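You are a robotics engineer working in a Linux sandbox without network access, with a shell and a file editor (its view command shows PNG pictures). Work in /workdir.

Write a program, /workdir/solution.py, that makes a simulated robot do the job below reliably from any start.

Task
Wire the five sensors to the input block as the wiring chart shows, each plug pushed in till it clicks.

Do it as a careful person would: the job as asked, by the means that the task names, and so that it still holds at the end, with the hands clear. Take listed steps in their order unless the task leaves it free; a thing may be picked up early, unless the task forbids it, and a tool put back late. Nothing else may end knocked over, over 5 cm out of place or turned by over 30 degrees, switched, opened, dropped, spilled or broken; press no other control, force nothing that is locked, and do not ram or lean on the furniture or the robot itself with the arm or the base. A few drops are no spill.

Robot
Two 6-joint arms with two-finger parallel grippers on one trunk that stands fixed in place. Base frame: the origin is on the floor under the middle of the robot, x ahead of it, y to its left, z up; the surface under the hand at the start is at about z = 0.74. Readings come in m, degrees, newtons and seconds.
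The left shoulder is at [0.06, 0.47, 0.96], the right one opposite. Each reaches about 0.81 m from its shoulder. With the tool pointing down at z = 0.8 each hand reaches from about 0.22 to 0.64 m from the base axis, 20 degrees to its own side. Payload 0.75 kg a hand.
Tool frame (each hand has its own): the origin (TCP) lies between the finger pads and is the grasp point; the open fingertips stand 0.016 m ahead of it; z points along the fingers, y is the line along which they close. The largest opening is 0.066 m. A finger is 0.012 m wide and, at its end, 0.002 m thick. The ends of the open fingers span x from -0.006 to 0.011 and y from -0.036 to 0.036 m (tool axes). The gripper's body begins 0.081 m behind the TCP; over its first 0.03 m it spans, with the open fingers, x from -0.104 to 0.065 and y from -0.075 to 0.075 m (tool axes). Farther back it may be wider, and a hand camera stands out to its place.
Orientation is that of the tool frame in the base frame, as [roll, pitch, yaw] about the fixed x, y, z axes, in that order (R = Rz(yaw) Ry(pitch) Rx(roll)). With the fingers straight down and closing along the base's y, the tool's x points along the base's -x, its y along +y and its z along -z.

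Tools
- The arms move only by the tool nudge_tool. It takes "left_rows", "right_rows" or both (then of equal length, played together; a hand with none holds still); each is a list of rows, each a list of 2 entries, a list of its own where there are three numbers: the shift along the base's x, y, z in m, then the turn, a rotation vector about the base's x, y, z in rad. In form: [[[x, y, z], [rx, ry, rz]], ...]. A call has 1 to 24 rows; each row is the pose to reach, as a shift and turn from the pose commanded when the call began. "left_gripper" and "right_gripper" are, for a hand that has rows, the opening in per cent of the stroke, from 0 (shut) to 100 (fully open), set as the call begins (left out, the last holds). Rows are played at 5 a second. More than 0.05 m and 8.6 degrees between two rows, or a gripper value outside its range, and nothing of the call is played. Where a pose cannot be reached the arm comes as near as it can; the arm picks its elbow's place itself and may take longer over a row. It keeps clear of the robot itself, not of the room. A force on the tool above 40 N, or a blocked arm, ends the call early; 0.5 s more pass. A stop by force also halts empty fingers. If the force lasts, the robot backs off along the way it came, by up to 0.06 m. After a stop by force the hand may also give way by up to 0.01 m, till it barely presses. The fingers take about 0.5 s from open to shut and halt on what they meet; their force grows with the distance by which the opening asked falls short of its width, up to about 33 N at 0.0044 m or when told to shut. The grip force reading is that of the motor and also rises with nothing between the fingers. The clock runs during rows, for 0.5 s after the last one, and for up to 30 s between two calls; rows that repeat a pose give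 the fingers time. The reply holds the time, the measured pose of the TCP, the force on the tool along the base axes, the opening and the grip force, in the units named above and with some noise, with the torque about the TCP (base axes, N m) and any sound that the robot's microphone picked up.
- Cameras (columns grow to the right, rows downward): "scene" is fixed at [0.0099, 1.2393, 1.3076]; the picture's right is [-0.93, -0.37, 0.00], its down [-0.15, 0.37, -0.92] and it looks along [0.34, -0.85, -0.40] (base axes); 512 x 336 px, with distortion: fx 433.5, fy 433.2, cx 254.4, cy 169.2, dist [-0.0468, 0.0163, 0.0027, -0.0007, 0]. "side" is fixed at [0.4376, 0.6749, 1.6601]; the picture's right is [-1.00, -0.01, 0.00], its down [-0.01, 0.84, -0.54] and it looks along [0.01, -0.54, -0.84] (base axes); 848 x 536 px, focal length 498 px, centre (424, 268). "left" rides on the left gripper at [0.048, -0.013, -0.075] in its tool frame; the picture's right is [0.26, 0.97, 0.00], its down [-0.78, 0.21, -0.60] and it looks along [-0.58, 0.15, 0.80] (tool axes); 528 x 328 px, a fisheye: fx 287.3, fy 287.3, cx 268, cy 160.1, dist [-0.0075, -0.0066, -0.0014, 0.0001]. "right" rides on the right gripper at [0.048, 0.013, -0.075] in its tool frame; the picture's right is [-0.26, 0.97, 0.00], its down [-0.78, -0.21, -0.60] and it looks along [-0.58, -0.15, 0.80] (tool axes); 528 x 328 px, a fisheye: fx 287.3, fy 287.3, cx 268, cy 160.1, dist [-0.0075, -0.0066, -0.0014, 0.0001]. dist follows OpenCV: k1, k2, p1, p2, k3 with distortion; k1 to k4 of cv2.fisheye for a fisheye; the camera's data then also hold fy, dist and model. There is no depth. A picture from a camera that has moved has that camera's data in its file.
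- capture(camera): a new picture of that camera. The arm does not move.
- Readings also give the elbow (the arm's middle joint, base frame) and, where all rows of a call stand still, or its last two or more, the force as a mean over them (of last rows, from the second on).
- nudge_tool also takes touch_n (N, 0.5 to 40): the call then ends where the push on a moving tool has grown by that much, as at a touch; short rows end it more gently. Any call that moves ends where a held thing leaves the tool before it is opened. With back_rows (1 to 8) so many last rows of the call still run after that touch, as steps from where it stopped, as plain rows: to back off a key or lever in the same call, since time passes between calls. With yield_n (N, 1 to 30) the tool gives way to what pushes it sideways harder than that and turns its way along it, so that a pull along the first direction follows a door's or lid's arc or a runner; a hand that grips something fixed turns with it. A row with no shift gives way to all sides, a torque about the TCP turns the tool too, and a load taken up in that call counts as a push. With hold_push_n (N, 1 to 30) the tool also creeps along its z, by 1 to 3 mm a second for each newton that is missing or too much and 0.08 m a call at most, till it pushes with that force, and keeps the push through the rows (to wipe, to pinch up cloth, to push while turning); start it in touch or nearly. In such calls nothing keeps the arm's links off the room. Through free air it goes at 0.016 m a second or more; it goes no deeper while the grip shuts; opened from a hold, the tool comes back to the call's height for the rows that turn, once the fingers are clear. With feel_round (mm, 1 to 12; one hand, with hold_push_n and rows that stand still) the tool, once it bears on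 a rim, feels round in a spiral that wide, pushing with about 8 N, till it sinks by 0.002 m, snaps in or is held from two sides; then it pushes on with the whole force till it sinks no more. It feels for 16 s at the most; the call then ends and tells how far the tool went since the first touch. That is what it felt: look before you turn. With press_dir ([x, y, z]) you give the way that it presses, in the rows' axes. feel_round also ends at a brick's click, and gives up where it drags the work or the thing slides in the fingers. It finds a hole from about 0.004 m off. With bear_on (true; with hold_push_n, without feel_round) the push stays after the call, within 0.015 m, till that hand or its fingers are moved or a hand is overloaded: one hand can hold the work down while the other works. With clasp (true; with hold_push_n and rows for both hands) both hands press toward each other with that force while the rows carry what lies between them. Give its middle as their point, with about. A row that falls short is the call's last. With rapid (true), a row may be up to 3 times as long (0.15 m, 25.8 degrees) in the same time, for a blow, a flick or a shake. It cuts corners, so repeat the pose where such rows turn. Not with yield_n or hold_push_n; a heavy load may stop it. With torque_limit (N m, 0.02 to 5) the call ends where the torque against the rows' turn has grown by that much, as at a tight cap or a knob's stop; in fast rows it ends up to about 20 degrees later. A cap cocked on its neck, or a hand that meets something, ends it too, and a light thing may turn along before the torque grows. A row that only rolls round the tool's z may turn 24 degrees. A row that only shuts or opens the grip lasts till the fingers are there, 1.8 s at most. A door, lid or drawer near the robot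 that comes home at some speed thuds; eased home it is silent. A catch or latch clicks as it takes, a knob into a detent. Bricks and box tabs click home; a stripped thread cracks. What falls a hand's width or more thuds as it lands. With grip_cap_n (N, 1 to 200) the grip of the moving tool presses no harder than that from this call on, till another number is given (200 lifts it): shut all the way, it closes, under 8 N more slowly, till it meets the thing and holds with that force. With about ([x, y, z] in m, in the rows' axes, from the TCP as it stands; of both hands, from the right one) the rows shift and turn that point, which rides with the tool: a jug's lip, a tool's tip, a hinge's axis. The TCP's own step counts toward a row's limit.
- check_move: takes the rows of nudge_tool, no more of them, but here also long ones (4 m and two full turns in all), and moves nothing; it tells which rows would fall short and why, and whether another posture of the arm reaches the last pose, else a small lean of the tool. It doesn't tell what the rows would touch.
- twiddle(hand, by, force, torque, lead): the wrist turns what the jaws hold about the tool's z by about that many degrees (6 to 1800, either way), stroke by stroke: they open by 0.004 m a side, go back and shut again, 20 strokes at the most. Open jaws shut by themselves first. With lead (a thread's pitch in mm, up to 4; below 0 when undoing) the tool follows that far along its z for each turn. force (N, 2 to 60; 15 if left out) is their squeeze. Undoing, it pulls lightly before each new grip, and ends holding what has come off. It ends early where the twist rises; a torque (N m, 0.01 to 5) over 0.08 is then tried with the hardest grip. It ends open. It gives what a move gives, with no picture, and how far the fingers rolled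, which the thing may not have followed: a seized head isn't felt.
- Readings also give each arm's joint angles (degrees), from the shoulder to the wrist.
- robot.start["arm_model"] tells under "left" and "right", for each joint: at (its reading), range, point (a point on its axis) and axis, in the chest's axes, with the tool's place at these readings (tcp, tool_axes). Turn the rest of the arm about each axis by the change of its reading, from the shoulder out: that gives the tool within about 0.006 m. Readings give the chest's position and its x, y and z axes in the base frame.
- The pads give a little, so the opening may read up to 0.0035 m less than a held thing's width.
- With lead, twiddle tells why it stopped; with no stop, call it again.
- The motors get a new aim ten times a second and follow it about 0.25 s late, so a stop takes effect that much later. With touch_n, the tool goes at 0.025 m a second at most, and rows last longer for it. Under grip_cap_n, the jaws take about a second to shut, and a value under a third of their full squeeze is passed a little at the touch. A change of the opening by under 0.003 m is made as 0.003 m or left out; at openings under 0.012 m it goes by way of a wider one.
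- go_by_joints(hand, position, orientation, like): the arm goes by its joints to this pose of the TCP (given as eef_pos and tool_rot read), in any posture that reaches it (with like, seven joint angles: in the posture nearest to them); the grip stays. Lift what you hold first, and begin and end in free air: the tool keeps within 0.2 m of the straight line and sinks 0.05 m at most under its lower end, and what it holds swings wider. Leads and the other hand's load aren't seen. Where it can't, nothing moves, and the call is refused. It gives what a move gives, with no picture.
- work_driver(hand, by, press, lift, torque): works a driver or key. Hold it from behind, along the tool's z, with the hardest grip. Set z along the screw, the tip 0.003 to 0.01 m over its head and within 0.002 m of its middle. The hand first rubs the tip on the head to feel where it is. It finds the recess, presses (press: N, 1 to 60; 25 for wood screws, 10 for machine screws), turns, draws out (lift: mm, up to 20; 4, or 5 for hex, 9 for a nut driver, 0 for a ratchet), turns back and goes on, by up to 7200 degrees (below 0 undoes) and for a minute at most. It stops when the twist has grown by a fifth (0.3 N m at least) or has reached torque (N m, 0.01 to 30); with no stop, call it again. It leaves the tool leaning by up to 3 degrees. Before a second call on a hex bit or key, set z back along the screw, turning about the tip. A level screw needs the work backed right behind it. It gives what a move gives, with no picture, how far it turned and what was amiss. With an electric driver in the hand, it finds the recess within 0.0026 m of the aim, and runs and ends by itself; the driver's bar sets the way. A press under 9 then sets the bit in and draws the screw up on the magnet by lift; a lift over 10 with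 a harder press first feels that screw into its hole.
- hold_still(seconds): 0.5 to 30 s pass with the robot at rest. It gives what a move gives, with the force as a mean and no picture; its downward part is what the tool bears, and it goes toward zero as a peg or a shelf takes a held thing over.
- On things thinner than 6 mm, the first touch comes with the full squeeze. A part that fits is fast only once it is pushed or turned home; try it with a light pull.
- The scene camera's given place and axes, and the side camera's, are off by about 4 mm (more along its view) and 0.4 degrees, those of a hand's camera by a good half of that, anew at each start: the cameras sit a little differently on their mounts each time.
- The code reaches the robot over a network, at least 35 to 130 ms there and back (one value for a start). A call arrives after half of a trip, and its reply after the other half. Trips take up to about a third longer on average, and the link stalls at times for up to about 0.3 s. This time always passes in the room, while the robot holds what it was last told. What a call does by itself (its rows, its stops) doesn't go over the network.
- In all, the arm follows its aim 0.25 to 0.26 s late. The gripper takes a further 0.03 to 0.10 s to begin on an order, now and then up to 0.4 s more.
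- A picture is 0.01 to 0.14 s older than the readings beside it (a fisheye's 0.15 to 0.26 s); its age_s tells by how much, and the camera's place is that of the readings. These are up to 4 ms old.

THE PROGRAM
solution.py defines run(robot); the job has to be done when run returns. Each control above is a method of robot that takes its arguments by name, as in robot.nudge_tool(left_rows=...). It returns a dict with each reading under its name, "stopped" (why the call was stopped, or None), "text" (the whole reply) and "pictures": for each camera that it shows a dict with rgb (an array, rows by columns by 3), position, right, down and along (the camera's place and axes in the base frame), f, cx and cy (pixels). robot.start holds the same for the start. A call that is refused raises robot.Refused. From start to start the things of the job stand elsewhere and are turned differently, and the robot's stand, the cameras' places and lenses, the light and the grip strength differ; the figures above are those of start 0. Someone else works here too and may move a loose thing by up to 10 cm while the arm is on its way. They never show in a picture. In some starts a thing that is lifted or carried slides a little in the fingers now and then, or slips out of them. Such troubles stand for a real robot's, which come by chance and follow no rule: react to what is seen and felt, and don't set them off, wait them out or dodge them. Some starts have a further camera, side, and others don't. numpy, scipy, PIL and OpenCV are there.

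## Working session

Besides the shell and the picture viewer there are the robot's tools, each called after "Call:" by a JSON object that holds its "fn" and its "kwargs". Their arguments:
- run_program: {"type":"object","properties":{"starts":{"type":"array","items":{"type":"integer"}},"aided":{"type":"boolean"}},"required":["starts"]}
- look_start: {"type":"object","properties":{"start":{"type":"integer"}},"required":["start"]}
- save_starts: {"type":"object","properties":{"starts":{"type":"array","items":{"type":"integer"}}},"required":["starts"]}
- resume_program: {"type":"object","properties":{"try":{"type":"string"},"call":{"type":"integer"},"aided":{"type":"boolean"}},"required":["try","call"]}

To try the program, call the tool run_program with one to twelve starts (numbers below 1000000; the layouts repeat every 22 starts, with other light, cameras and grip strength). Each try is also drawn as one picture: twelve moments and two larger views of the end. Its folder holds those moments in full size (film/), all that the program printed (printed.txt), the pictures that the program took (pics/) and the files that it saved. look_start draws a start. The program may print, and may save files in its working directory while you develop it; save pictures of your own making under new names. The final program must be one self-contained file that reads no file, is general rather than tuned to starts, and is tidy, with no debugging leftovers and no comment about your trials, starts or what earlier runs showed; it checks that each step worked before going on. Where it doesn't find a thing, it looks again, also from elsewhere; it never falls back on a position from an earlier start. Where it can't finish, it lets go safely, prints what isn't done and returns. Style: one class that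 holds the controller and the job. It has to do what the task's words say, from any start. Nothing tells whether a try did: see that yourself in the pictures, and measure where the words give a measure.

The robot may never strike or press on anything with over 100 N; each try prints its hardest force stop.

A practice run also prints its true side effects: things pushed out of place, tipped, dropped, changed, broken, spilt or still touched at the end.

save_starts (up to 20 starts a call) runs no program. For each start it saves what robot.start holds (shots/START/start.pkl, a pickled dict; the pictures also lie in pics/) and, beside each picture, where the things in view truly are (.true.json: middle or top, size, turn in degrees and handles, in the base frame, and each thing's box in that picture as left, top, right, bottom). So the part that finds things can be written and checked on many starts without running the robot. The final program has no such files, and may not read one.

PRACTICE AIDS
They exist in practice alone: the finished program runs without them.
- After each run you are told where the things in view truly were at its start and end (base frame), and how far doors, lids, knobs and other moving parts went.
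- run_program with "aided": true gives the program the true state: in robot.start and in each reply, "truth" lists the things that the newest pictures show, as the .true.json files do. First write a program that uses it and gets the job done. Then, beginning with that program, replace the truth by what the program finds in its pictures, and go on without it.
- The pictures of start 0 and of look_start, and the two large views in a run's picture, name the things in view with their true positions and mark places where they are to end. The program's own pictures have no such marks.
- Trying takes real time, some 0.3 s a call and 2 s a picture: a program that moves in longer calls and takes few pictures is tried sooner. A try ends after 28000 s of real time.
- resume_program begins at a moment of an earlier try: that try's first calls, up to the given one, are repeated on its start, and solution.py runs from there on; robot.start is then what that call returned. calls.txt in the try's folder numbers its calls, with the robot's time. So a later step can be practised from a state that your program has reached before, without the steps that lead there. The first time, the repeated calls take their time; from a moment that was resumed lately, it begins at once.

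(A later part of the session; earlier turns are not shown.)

```bash
cd /workdir && ls && wc -l dev/main.py && cat build.sh && cat dev/wrap.py
```

```text
__pycache__
build.sh
chk.py
dev
lg.sh
mont.py
pics
rg.sh
runs
shots
show.py
solution.py
start0
sum.sh
v
1420 dev/main.py
#!/bin/bash
grep -v '# dev$' /workdir/dev/main.py > /workdir/solution.py
python3 -m py_compile /workdir/solution.py && awk 'length>120 {print "long", FNR}' /workdir/solution.py; wc -l /workdir/solution.py; grep -n 'print(' /workdir/solution.py
import sys; sys.path.insert(0,'/workdir/dev')
import main, rec, traceback, numpy as np
def run(robot):
    r=rec.Rec(robot); w=main.Wiring(r); views=[]; log=open('log.txt','w')
    def say(*a):
        print(f'[{len(r.log)}]',*a,file=log,flush=True)
        if str(a[0]).startswith(('Not','Stopped','TROUBLE','LAY','MISSED','NO CLICK','stray')): print(f'[{len(r.log)}]',*a)
    main.print=say
    look=w.look
    def look2(arm,*a,**k):
        v=look(arm,*a,**k); views.append((len(r.log),arm.name,v)); return v
    w.look=look2
    move=w.move
    def move2(*g,**k):
        n=len(r.log); ok=move(*g,**k)
        main.print('   move',len(r.log)-n,ok,[(a.name,p.round(3).tolist(),np.degrees(o).round().tolist(),((a.tcp-p)*1e3).round(1).tolist()) for a,p,o in g],w.reply['stopped'] or '',w.reply.get('heard','')); return ok
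    w.move=move2
    try: w.work()
    except Exception: traceback.print_exc(file=sys.stdout)
    finally:
        r.save(dict(faces=w.faces,chart=w.chart,arms=[{k:v for k,v in vars(a).items() if k not in('studied','plugs','others','table')} for a in w.arms],views=[(i,n,{k:x for k,x in vars(v).items() if k not in('rgb','free')}) for i,n,v in views]))
```

```bash
cd /workdir && sed -n 1,520p dev/main.py
```

```text
"""Wire five sensors to an input block as the wiring chart shows."""
from contextlib import suppress
from itertools import product
from types import SimpleNamespace as Record

import cv2
import numpy as np
from scipy.ndimage import binary_fill_holes, distance_transform_edt, map_coordinates
from scipy.optimize import least_squares, linear_sum_assignment, minimize
from scipy.spatial.transform import Rotation

# Lengths are in m, angles in rad.
DEG = np.pi / 180
TABLE = 0.74
SOCKET_Z = TABLE + 0.05
PLUG_Z = TABLE + 0.007
SENSORS = {'BEAM': (190, 145, 30), 'GUARD': (165, 35, 25), 'AIR': (25, 80, 170),
           'DISC': (25, 130, 60), 'SPEED': (185, 180, 165)}
BEIGE = np.array([185., 160., 120.])
SLOTS = {'rail': (np.arange(5) - 2) * 0.052, 'block': (np.arange(6) - 2.5) * 0.042}
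LABEL_V, RING_W = 0.0226, 0.0014
# Half width, front, back and top of the boxes that a device fills.
BOXES = {'rail': [(0.125, 0, 0.04, 0.0865), (0.12, 0.005, 0.035, 0.1065), (0.145, -0.002, 0.042, 0.021)],
         'block': [(0.127, 0, 0.038, 0.0865)]}
PLUG_BOX = (0.008, -0.045, 0, 0.0585)
CHART_LEAN, CHART_SWATCH, CHART_NUMBER = 30 * DEG, -0.166, 0.128
CHART_ROWS = 0.2215 - 0.0408 * np.arange(5)
DIGIT_RATIO = 0.44
# Rear, front, radius and lightness of a plug's cable, boot, body, collar and pin.
PLUG_PARTS = [(-0.05, -0.025, 0.0025, 1.1), (-0.025, -0.015, 0.0037, 0.35), (-0.015, 0.0075, 0.0068, 0.3),
              (0.0075, 0.016, 0.0062, 1), (0.016, 0.0245, 0.0025, 0.9)]
LEAD_SPAN = 0.667
CELL = 0.001

DOWN = np.diag([-1., 1., -1.])
JOINTS = [0, 1, 3, 4, 5, 6]
DEAD_BAND = np.array([0.1, 0.62, 0.38, 0.1, 0.2, 0.08]) * DEG
STIFFNESS = np.array([75., 200., 260., 50., 113., 12.])
TIP = np.array([0.0036, 0, 0.016])
STROKE = 0.066
STAND_FRONT, STAND_TOP = 0.188, 0.848
GRIP_GAPS = (0.0105, 0.0133)
# How far a held plug's middle is before the face, from just short of the socket till the fingers have slid along it.
BEFORE, RIM, HALF_IN, SEATED, SLID = 0.028, 0.0226, 0.020, 0.017, 0.0095
# The farthest that the aim may lie from the tool before the arm counts as blocked.
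MOST_SAG = 0.078
CARRY_Z = TABLE + 0.075
TUG = 0.03
# Points to look down on for plugs: how far before the devices, and how far out from the middle.
SURVEY = [(0.16, 0.30), (0.06, 0.33), (0.10, 0.16), (0.14, 0.44), (0.24, 0.22), (0.17, 0.06)]
TILTS = np.array([10, 17, 24, 30, 36, 0, -10, -28]) * DEG
ROLLS = (0, 12, -12, 24, -24)


# ---------------------------------------------------------------- geometry

def spin(vector):
    return cv2.Rodrigues(np.asarray(vector, float))[0]


def turn_between(start, end):
    return Rotation.from_matrix(end @ start.T).as_rotvec()


def wrap(angle):
    return (angle + np.pi) % (2 * np.pi) - np.pi


def heading(yaw):
    return np.array([np.cos(yaw), np.sin(yaw), 0.])


def attitude(yaw, tilt, roll):
    """Tool axes: the camera faces along yaw, tilt swings the fingers ahead, roll to the left."""
    return Rotation.from_euler('ZXY', [yaw, roll, -tilt]).as_matrix() @ DOWN


def angles_of(axes):
    yaw, roll, tilt = Rotation.from_matrix(axes @ DOWN).as_euler('ZXY')
    return np.array([yaw, -tilt, roll])


def square_up(matrix):
    u, _, vt = np.linalg.svd(np.asarray(matrix, float))
    return u @ vt


def forward(model, q):
    """TCP, tool axes and Jacobian at the joint angles q."""
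    axes, shift, lines, points = np.eye(3), np.zeros(3), [], []
    for line, point, angle in zip(model.lines, model.points, q - model.q):
        lines.append(axes @ line)
        points.append(axes @ point + shift)
        step = spin(line * angle)
        shift = shift + axes @ (point - step @ point)
        axes = axes @ step
    tcp, lines = axes @ model.tcp + shift, np.array(lines)
    return tcp, axes @ model.axes, np.vstack([np.cross(lines, tcp - points).T, lines.T])


def inverse(model, tcp, axes, q):
    """Joint angles near q for a pose, or None if it is out of reach."""
    for _ in range(25):
        at, has, jacobian = forward(model, q)
        error = np.r_[tcp - at, turn_between(has, axes)]
        if np.abs(error).max() < 2e-5:
            return q if np.all((q > model.low) & (q < model.high)) else None
        step = np.linalg.solve(jacobian.T @ jacobian + 1e-6 * np.eye(6), jacobian.T @ error)
        q = q + step * min(1, 0.3 / np.abs(step).max())
    return None


def on_face(face, u, v, w=0.):
    """Points of a device's face (x, y, yaw): u to the right, v above the sockets, w inward."""
    x, y, yaw = face
    u, v, w = np.broadcast_arrays(u, v, w)
    return np.stack([x + u * np.sin(yaw) + w * np.cos(yaw),
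                     y - u * np.cos(yaw) + w * np.sin(yaw), SOCKET_Z + v], -1)


def on_chart(foot, u, v):
    """Points of the chart, which leans back from its foot (x, y, yaw): u to the right, v up the sheet."""
    return on_face(foot, u, TABLE - SOCKET_Z + v * np.cos(CHART_LEAN), v * np.sin(CHART_LEAN))


# ---------------------------------------------------------------- pictures

def project(view, points):
    """Pixels of points in a hand camera's fisheye picture."""
    local = (np.asarray(points, float) - view.place) @ view.axes
    radius = np.hypot(local[..., 0], local[..., 1]) + 1e-12
    angle = np.arctan2(radius, local[..., 2])
    scale = view.f * angle * np.polyval(view.lens, np.minimum(angle, 1.3) ** 2) / radius
    return view.centre + local[..., :2] * scale[..., None]


def sample(view, image, points):
    """The image's values at a grid of points, and where the camera has a free sight of them."""
    pixels = project(view, points).astype(np.float32)
    return (cv2.remap(image, pixels, None, cv2.INTER_CUBIC),
            cv2.remap(view.free, pixels, None, cv2.INTER_NEAREST) > 0)


def grey(rgb):
    return rgb.mean(-1)


def vividness(rgb):
    return rgb.max(-1) - rgb.min(-1)


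def hue(rgb, reference):
    ratio = np.log((np.maximum(rgb, 0) + 12) / (reference + 12)).astype(np.float32)
    return ratio[..., ::2] - ratio[..., 1:2]


def mosaic(views, images, points):
    """The mean of several pictures at a grid of points, and where any of them has a free sight."""
    samples = [sample(view, image, points) for view, image in zip(views, images)]
    count = np.sum([seen for _, seen in samples], 0, dtype=np.float32)
    total = np.sum([np.atleast_3d(patch) * seen[..., None] for patch, seen in samples], 0)
    return total / np.maximum(count, 1)[..., None], count > 0


def best_match(image, seen, pattern):
    """Correlation, column and row (to a fraction of a pixel) of the pattern's best place in what is seen."""
    image, pattern, seen = np.atleast_3d(image), np.atleast_3d(pattern), seen.astype(np.float32)
    slide = lambda a, b: cv2.matchTemplate(np.ascontiguousarray(a), np.ascontiguousarray(b), cv2.TM_CCORR)
    box = np.ones(pattern.shape[:2], np.float32)
    count = np.maximum(slide(seen, box), 1)
    both = spread = own = 0
    for a, b in zip(np.moveaxis(image, -1, 0), np.moveaxis(pattern, -1, 0)):
        a, b = (a - a.mean()) * seen, b - b.mean()
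        sum_a, sum_b = slide(a, box), slide(seen, b)
        both = both + slide(a, b) - sum_a * sum_b / count
        spread = spread + slide(a * a, box) - sum_a ** 2 / count
        own = own + slide(seen, b * b) - sum_b ** 2 / count
    scores = both / np.sqrt(np.maximum(spread * own, 1e-6)) * np.clip(2 * count / box.size - 0.6, 0, 1)
    _, score, _, (j, i) = cv2.minMaxLoc(scores)
    if not (0 < i < scores.shape[0] - 1 and 0 < j < scores.shape[1] - 1):
        return -1, j, i
    top = lambda a, b, c: 0.5 * (a - c) / min(a - 2 * b + c, -1e-9)
    return score, j + top(*scores[i, j - 1:j + 2]), i + top(*scores[i - 1:i + 2, j])


def grid(half_width, half_height, step):
    """Coordinates, to the right and upward, of the pixels of a patch about its middle."""
    n, m = round(half_width / step), round(half_height / step)
    return np.meshgrid(np.arange(-n, n + 1) * step, np.arange(m, -m - 1, -1) * step)


def render(painter, u, v, step):
    """A painter's picture on a grid, with smooth edges."""
    thirds = (-step / 3, 0, step / 3)
    return np.mean([painter(u + a, v + b) for a in thirds for b in thirds], 0).astype(np.float32)


def paint_face(kind, u, v):
    image = np.empty(u.shape + (3,))
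    image[:] = BEIGE
    if kind == 'block':
        image[(abs(u) < 0.127) & (v > -0.048)] = 35
    for index, slot in enumerate(SLOTS[kind]):
        across, radius = abs(u - slot), np.hypot(u - slot, v)
        if kind == 'block':
            image[(across < 0.01025) & (abs(v - LABEL_V) < 0.00825)] = 150
        else:
            image[(across < 0.020) & (v > -0.027)] = list(SENSORS.values())[index]
            image[(across < 0.0177) & (abs(v - LABEL_V) < 0.0065)] = 150
            image[radius < 0.0033] = 40
        image[(radius > 0.0075) & (radius < 0.0097)] = 170
    return image


def find_face(view, kind, y):
    """Search a picture for a device near y. Gives the score and the face (x, y, yaw)."""
    step, drop = 0.003, -0.009
    u, v = grid(0.141, 0.045, step)
    pattern = cv2.GaussianBlur(render(lambda a, b: paint_face(kind, a, b), u, v + drop, step), (0, 0), 0.6)
    table = np.median(view.rgb[view.free > 0], 0)
    if kind == 'rail':
        image, pattern = hue(view.rgb, table), hue(pattern, BEIGE)
    else:
        image, pattern = grey(view.rgb), grey(pattern)
    wide, high = grid(0.42, 0.069, step)
    best = (-1, None)
    for x in np.arange(0.40, 0.72, 0.025):
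        for yaw in np.arange(-16, 17, 4) * DEG:
            score, j, i = best_match(*sample(view, image, on_face((x, y, yaw), wide, high + drop)), pattern)
            if score > best[0]:
                middle = on_face((x, y, yaw), wide[0, 0] + j * step - u[0, 0], high[0, 0] - i * step - v[0, 0])
                ray = middle - view.place
                middle = view.place + ray * (SOCKET_Z - view.place[2]) / ray[2]
                best = (score, np.array([middle[0], middle[1], yaw]))
    return best


def face_marks(view, kind, face, reach):
    """Socket rings and labels seen within reach of their expected places, as (u, v, w, column, row)."""
    step, marks = 0.0005, []
    for index, slot in enumerate(SLOTS[kind]):
        white = kind == 'rail' and index == 4
        channel = grey if kind == 'block' or white else vividness
        label = (LABEL_V, 0, 0.0145 if kind == 'block' else 0.0195, 0.010)
        for v0, w0, width, height in [(0, 0, 0.007, 0.007)] if white else [(0, -RING_W, 0.013, 0.013), label]:
            corner = project(view, on_face(face, slot + np.array([0, step, 0]), v0 + np.array([0, 0, step]), w0))
            across, down = np.linalg.norm(corner[1:] - corner[0], axis=1)
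            wide, high = grid(width + reach, height + reach, step)
            patch, seen = sample(view, view.rgb, on_face(face, slot + wide, v0 + high, w0))
            if min(across, down) < 0.2 or seen.mean() < 0.3:
                continue
            u, v = grid(width, height, step)
            pattern = channel(render(lambda a, b: paint_face(kind, a, b), slot + u, v0 + v, step))
            pattern = cv2.GaussianBlur(pattern, (0, 0), 0.7 / across, sigmaY=0.7 / down)
            score, j, i = best_match(channel(patch), seen, pattern)
            if score > 0.55 and seen[int(i):int(i) + u.shape[0], int(j):int(j) + u.shape[1]].mean() > 0.95:
                found = on_face(face, slot + wide[0, 0] + j * step - u[0, 0], v0 + high[0, 0] - i * step - v[0, 0], w0)
                marks.append([slot, v0, w0, *project(view, found)])
    return np.array(marks).reshape(-1, 5)


def paint_chart(u, v):
    image = np.full(u.shape + (3,), 200.)
    for row in CHART_ROWS:
        image[(abs(v - row) < 0.0165) & (abs(u - CHART_SWATCH) < 0.0165)] = 110
        image[(abs(v - row) < 0.011) & (abs(u + 0.098) < 0.042)] = 130
        image[(abs(v - row) < 0.0165) & (abs(u - CHART_NUMBER) < 0.0235)] = 30
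        image[(abs(v - row) < 0.012) & (abs(u - CHART_NUMBER) < 0.007)] = 120
    return image


def find_chart(views):
    """Search pictures for the chart. Gives the score and the middle of its foot as (x, y, yaw)."""
    step, rise = 0.005, CHART_ROWS.mean()
    u, v = grid(0.19, 0.11, step)
    pattern = cv2.GaussianBlur(grey(render(paint_chart, u, v + rise, step)), (0, 0), 0.6)
    images = [cv2.GaussianBlur(view.rgb.min(-1), (0, 0), 1) for view in views]
    wide, high = grid(0.52, 0.125, step)
    best = (-1, None)
    for x in np.arange(0.48, 0.88, 0.016):
        for yaw in np.arange(-36, 37, 6) * DEG:
            foot = (x, views[0].place[1], yaw)
            score, j, _ = best_match(*mosaic(views, images, on_chart(foot, wide, high + rise)), pattern)
            if score > best[0]:
                best = (score, np.r_[on_chart(foot, wide[0, 0] + j * step - u[0, 0], 0)[:2], yaw])

    def misfit(foot):
        patch, seen = mosaic(views, images, on_chart(foot, u, v + rise))
        return -np.corrcoef(patch[seen, 0], pattern[seen])[0, 1]

    if best[1] is None:
        return best
    fit = minimize(misfit, best[1], method='Nelder-Mead', options=dict(
        initial_simplex=best[1] + np.diag([0.01, 0.005, 0.05, 0])[:, :3], xatol=3e-4, fatol=1e-3))
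    return -fit.fun, fit.x


def read_chart(views, foot, digits):
    """The input's index for each sensor's index, or None where a row is not legible."""
    step, hues, scores = 0.001, [], []
    for row in CHART_ROWS:
        u, v = grid(0.008, 0.008, step)
        colours = [mosaic(views, [view.rgb for view in views], on_chart(foot, u + shift, v + row + 0.004))
                   for shift in (CHART_SWATCH, 0.03)]
        if not all(seen.any() for _, seen in colours):
            return None
        hues.append(hue(*[np.median(patch[seen], 0) for patch, seen in colours]))
        u, v = grid(0.02, 0.022, step)
        patches = [sample(view, grey(view.rgb), on_chart(foot, u + CHART_NUMBER, v + row)) for view in views]
        scores.append([max(best_match(*patch, -digit)[0] for patch in patches) for digit in digits])
    known = hue(np.array(list(SENSORS.values())), np.full(3, 180))
    _, rows = linear_sum_assignment(np.linalg.norm(known[:, None] - hues, axis=-1))
    scores = np.array(scores)[rows]
    second, first = np.sort(scores)[:, -2:].T
    inputs = scores.argmax(1)
    print(first.round(2), (first - second).round(2), rows)  # dev
    return inputs if len(set(inputs)) == 5 and first.min() > 0.6 and (first - second).min() > 0.03 else None


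def block_digits(views, face):
    """The numbers over the block's inputs, at the size of those on the chart."""
    u, v = grid(0.011, 0.015, 0.001)
    digits = []
    for slot in SLOTS['block']:
        points = on_face(face, slot + u * DIGIT_RATIO, LABEL_V + v * DIGIT_RATIO)
        sights = [(*sample(view, grey(view.rgb), points), np.linalg.norm(view.place - points[0, 0])) for view in views]
        patch = min(sights, key=lambda sight: sight[2] - 10 * sight[1].mean())[0]
        digits.append(cv2.GaussianBlur(patch, (0, 0), 0.7))
    return digits


def solid(face, box, spacing=0.02):
    """Points all over a box (half width, front, back, top above the table) that stands at a face."""
    half, front, back, top = box
    u = np.linspace(-half, half, int(2 * half / spacing) + 2)
    return on_face(face, *np.meshgrid(u, TABLE - SOCKET_Z + np.array([0, top]), [front, back])).reshape(-1, 3)


def top_view(view, faces, centre, reach):
    """The table within reach (along x and y) of centre as a map with 1 mm cells.

    Its tones are lightness and warmth, both 1 on the bare top, also in shade; table marks the top's extent,
    and washed is the part of the picture that is too bright to show colours.
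    """
    free = view.free.copy()
    for kind, face in faces.items():
        for box in BOXES[kind]:
            cv2.fillConvexPoly(free, cv2.convexHull(project(view, solid(face, box)).round().astype(np.int32)), 0)
    u, v = grid(*reach, CELL)
    points = np.dstack([centre[0] + u, centre[1] - v, 0 * u + PLUG_Z])
    rgb, seen = sample(Record(**{**vars(view), 'free': free}), view.rgb, points)
    colours = rgb[seen] if seen.any() else rgb.reshape(-1, 3)
    warm = colours[:, 0] - colours[:, 2]
    rgb = rgb / (np.median(colours[warm >= np.percentile(warm, 45)], 0) + 1)
    pale = np.clip((rgb[..., 2] - rgb[..., 0]) / (0.27 * np.maximum(grey(rgb), 0.3)), 0, 1)
    wood = cv2.erode((seen & (cv2.blur(pale, (3, 3)) < 0.3) & (grey(rgb) > 0.3)).astype(np.float32), np.ones((3, 3)))
    blur = lambda image: cv2.GaussianBlur(image, (0, 0), 7) + 0.02
    light = np.minimum(grey(rgb) * blur(wood) / blur(grey(rgb) * wood), 1.15)
    matt = cv2.morphologyEx(light, cv2.MORPH_OPEN, np.ones((5, 5), np.uint8))
    bare = (1 - pale) * np.clip((light - 0.3) / 0.25, 0, 1)
    table, patches = np.zeros(seen.shape, np.uint8), cv2.morphologyEx(wood, cv2.MORPH_OPEN, np.ones((5, 5)))
    if patches.any():
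        cv2.fillConvexPoly(table, cv2.convexHull(cv2.findNonZero(patches)), 1)
    return Record(tones=np.dstack([matt, bare]).astype(np.float32), seen=seen, table=seen & (table > 0),
                  washed=np.mean(colours[:, 1] > 250), origin=points[0, 0, :2], camera=view.place)


def read_map(top, image, poses, u, v):
    """A top view's values at u ahead and v to the left of each pose (x, y, yaw)."""
    x, y, yaw = np.reshape(poses, (-1, 3)).T[..., None]
    u, v = u.ravel(), v.ravel()
    cells = (np.dstack([x + u * np.cos(yaw) - v * np.sin(yaw), y + u * np.sin(yaw) + v * np.cos(yaw)])
             - top.origin) / CELL
    return cv2.remap(image.astype(np.float32), cells.astype(np.float32), None, cv2.INTER_LINEAR)


def paint_plug(u, v):
    """Tones of a plug that points along u."""
    tones = np.ones(u.shape + (2,))
    for rear, front, radius, light in PLUG_PARTS:
        tones[(u > rear) & (u <= front) & (abs(v) < radius)] = (light, 0)
    return tones


def plug_matcher(top, step):
    """A function that tells how well plugs lying at poses (x, y, yaw) fit a top view."""
    u, v = grid(0.033, 0.0105, step)
    u, share = u - 0.003, np.array([1, 0.5 * (1 - top.washed) ** 2])
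    pattern = render(paint_plug, u, v, max(step, 0.002)).reshape(1, -1, 2)
    image = np.dstack([top.tones, top.seen, top.table]).astype(np.float32)

    def match(poses):
        patch = read_map(top, image, poses, u, v)
        seen = np.where(pattern[..., 1:] < 0.2, patch[..., 2:3], patch[..., 3:]) > 0.99
        weight = seen / np.maximum(seen.sum(1, keepdims=True), 1)
        a, b = [c - (c * weight).sum(1, keepdims=True) for c in (patch[..., :2], pattern)]
        total = lambda c: (c * weight * share).sum((1, 2))
        trust = np.clip(2.5 * seen.mean((1, 2)) - 1.1, 0, 1)
        return trust * total(a * b) / np.sqrt(total(a * a) * total(b * b) + 1e-6)

    return match


def find_plugs(top):
    """Plugs lying in a top view, best first."""
    dark = (top.tones[..., 0] < 0.72) & top.seen
    spots = (cv2.blur(np.float32(dark), (5, 5)) > 0.8) & (cv2.blur(np.float32(top.table & ~dark), (35, 35)) > 0.15)
    spots = top.origin + np.argwhere(spots[::3, ::3])[:, ::-1] * 3 * CELL
    rough, fine, yaws = plug_matcher(top, 0.003), plug_matcher(top, 0.001), np.arange(0, 360, 10) * DEG
    guesses = []
    for spot in spots[:2000]:
        poses = np.c_[spot + 0.004 * np.c_[np.cos(yaws), np.sin(yaws)], yaws]
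        scores = rough(poses)
        guesses.append((scores.max(), poses[scores.argmax()]))
    plugs, tried = [], []
    for score, pose in sorted(guesses, key=lambda guess: -guess[0]):
        if score < 0.45 or any(np.linalg.norm((pose - other)[:2]) < 0.008 and abs(wrap(pose - other)[2]) < 0.5
                               for other in tried):
            continue
        tried.append(pose)
        fit = minimize(lambda p: -fine(p)[0], pose, method='Nelder-Mead', options=dict(
            initial_simplex=pose + np.diag([0.002, 0.002, 0.1, 0])[:, :3], xatol=1e-4, fatol=1e-3))
        if -fit.fun > 0.65 + 0.1 * top.washed:
            plugs.append(Record(place=np.r_[fit.x[:2], PLUG_Z], yaw=wrap(fit.x[2]), score=-fit.fun, top=top))
    return distinct(plugs)


def distinct(plugs):
    """The best of each group of finds that claim the same plug body."""
    kept = []
    for plug in sorted(plugs, key=lambda plug: -plug.score):
        body = plug.place + np.outer([-0.012, -0.004, 0.004], heading(plug.yaw))
        if all(np.linalg.norm(body[:, None] - other, axis=-1).min() > 0.009 for _, other in kept):
            kept.append((plug, body))
    return [plug for plug, _ in kept]


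def apart(plug, other):
    return np.linalg.norm(plug.place - other.place)


def displaced(plugs, others):
    """The plugs that lie where none of the others lay."""
    return [plug for plug in plugs if all(apart(plug, other) > 0.005 for other in others)]


def match_up(plugs, others):
    """Pairs of a plug and one of the others, chosen so that they lie closest in all."""
    gaps = np.reshape([apart(*pair) ** 2 for pair in product(plugs, others)], (len(plugs), len(others)))
    return [(plugs[i], others[j]) for i, j in zip(*linear_sum_assignment(np.minimum(gaps, 0.15 ** 2)))]


def clutter_at(plug, u, v):
    """Whether something lies on the table at u ahead of a plug's middle and v to its left."""
    clutter = (1 - plug.top.tones[..., 1]) * plug.top.table
    return read_map(plug.top, clutter, [*plug.place[:2], plug.yaw], u, v).reshape(u.shape)


def straddling(plug):
    """The best place to lower the open fingers beside a plug."""
    options = []
    for along in (-0.004, -0.007, -0.010, -0.001, 0.002):
        cost, inner = 40 * abs(along + 0.004) + 5 * max(0, 0.86 - plug.score), []
        for side in (1, -1):
            u, v = np.meshgrid(along + np.arange(-7, 8) * CELL, np.arange(0.0075, 0.0201, CELL / 2))
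            blocked = np.r_[np.sort(clutter_at(plug, u, side * v), axis=1)[:, -2] > 0.55, True]
            first = blocked[:5].argmin()
            room = (first + blocked[first:].argmax()) * CELL / 2 + 0.0005
            cost += 4 * max(0, 1 - room / 0.008) ** 2
            inner.append(np.clip(0.0055 + room / 2, 0.0085, 0.012))
        options.append(Record(cost=cost, along=along, shift=(inner[0] - inner[1]) / 2, opening=sum(inner), run=0))
    return min(options, key=lambda option: option.cost)


def raking(plug):
    """The best place to lower the shut fingers ahead of a plug's pin, to rake leads off it as they run back."""
    u, v = grid(0.007, 0.006, CELL)
    options = [Record(cost=0.4 + 15 * (run - 0.038) + 12 * np.mean(clutter_at(plug, u + run - 0.004, v) > 0.55),
                      along=-0.004, shift=0, opening=0.024, run=run) for run in np.arange(0.038, 0.065, 0.003)]
    return min(options, key=lambda option: option.cost)


def plug_ends(view, place, axis):
    """How far the two ends of a plug's dark part are seen ahead of where they would be at a place, and how sharply."""
    behind = (view.place - place) @ axis
    above = view.place - place - behind * axis
    height = np.linalg.norm(above)
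    u, v = grid(0.045, 0.001, 0.00025)
    patch, _ = sample(view, view.rgb, place + u[..., None] * axis + v[..., None] * np.cross(axis, above / height))
    rise = np.gradient(cv2.GaussianBlur(np.log(np.abs(patch).max(-1).mean(0) + 12)[None], (0, 0), 2.5)[0])
    ends = []
    for along, radius, sign in ((-0.025, 0.0025, -1), (0.0075, 0.0068, 1)):
        shift = u[0] - along - (along - behind) * radius / (height - radius)
        edge = sign * rise * (abs(shift) < 0.006)
        ends.append((shift[edge.argmax()], edge.max()))
    return np.transpose(ends)


def lead_contrast(view, face, slot):
    """How much a white lead stands out, from the table and from the dark boot, where a seated plug would end."""
    u, out = np.meshgrid(slot + np.arange(-9, 10) * CELL, [0.034, 0.036, 0.038, 0.0445, 0.0465, 0.0485])
    blue, seen = sample(view, view.rgb[..., 2] + 12, on_face(face, u, 0, -out))
    boot, lead = blue[:3].mean(0), blue[3:].min(0)
    return np.max(lead[6:13] / np.max([lead[:7], lead[12:], 1.5 * boot[6:13]], 0)) if seen.all() else 0


def hand_points(opening):
    """Points that outline the gripper, in the tool frame; the first twelve are on the fingertips."""
    points = [[x, y * side, TIP[2] - rise] for rise in (0, 0.012, 0.025, 0.04, 0.052, 0.065) for side in (1, -1)
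              for x in (-0.0016 - max(0.2 * rise, 0.7 * rise - 0.02), TIP[0], 0.0088 + 0.33 * rise)
              for y in (opening / 2, opening / 2 + 0.002 + 0.3 * rise)]
    for z in (-0.081, -0.111):
        points += [[x, y, z] for x in (-0.025, 0.025) for y in np.linspace(-0.075, 0.075, 7)]
        points += [[x, y, z] for x in (-0.104, -0.078, -0.052, 0.065) for y in (-0.035, 0, 0.035)]
    return np.array(points)


def usual_hold(tilt):
    """A plug's place and axis in the tool frame, where the tilted hand has taken it well."""
    axis = attitude(0, tilt, 0)[0]
```

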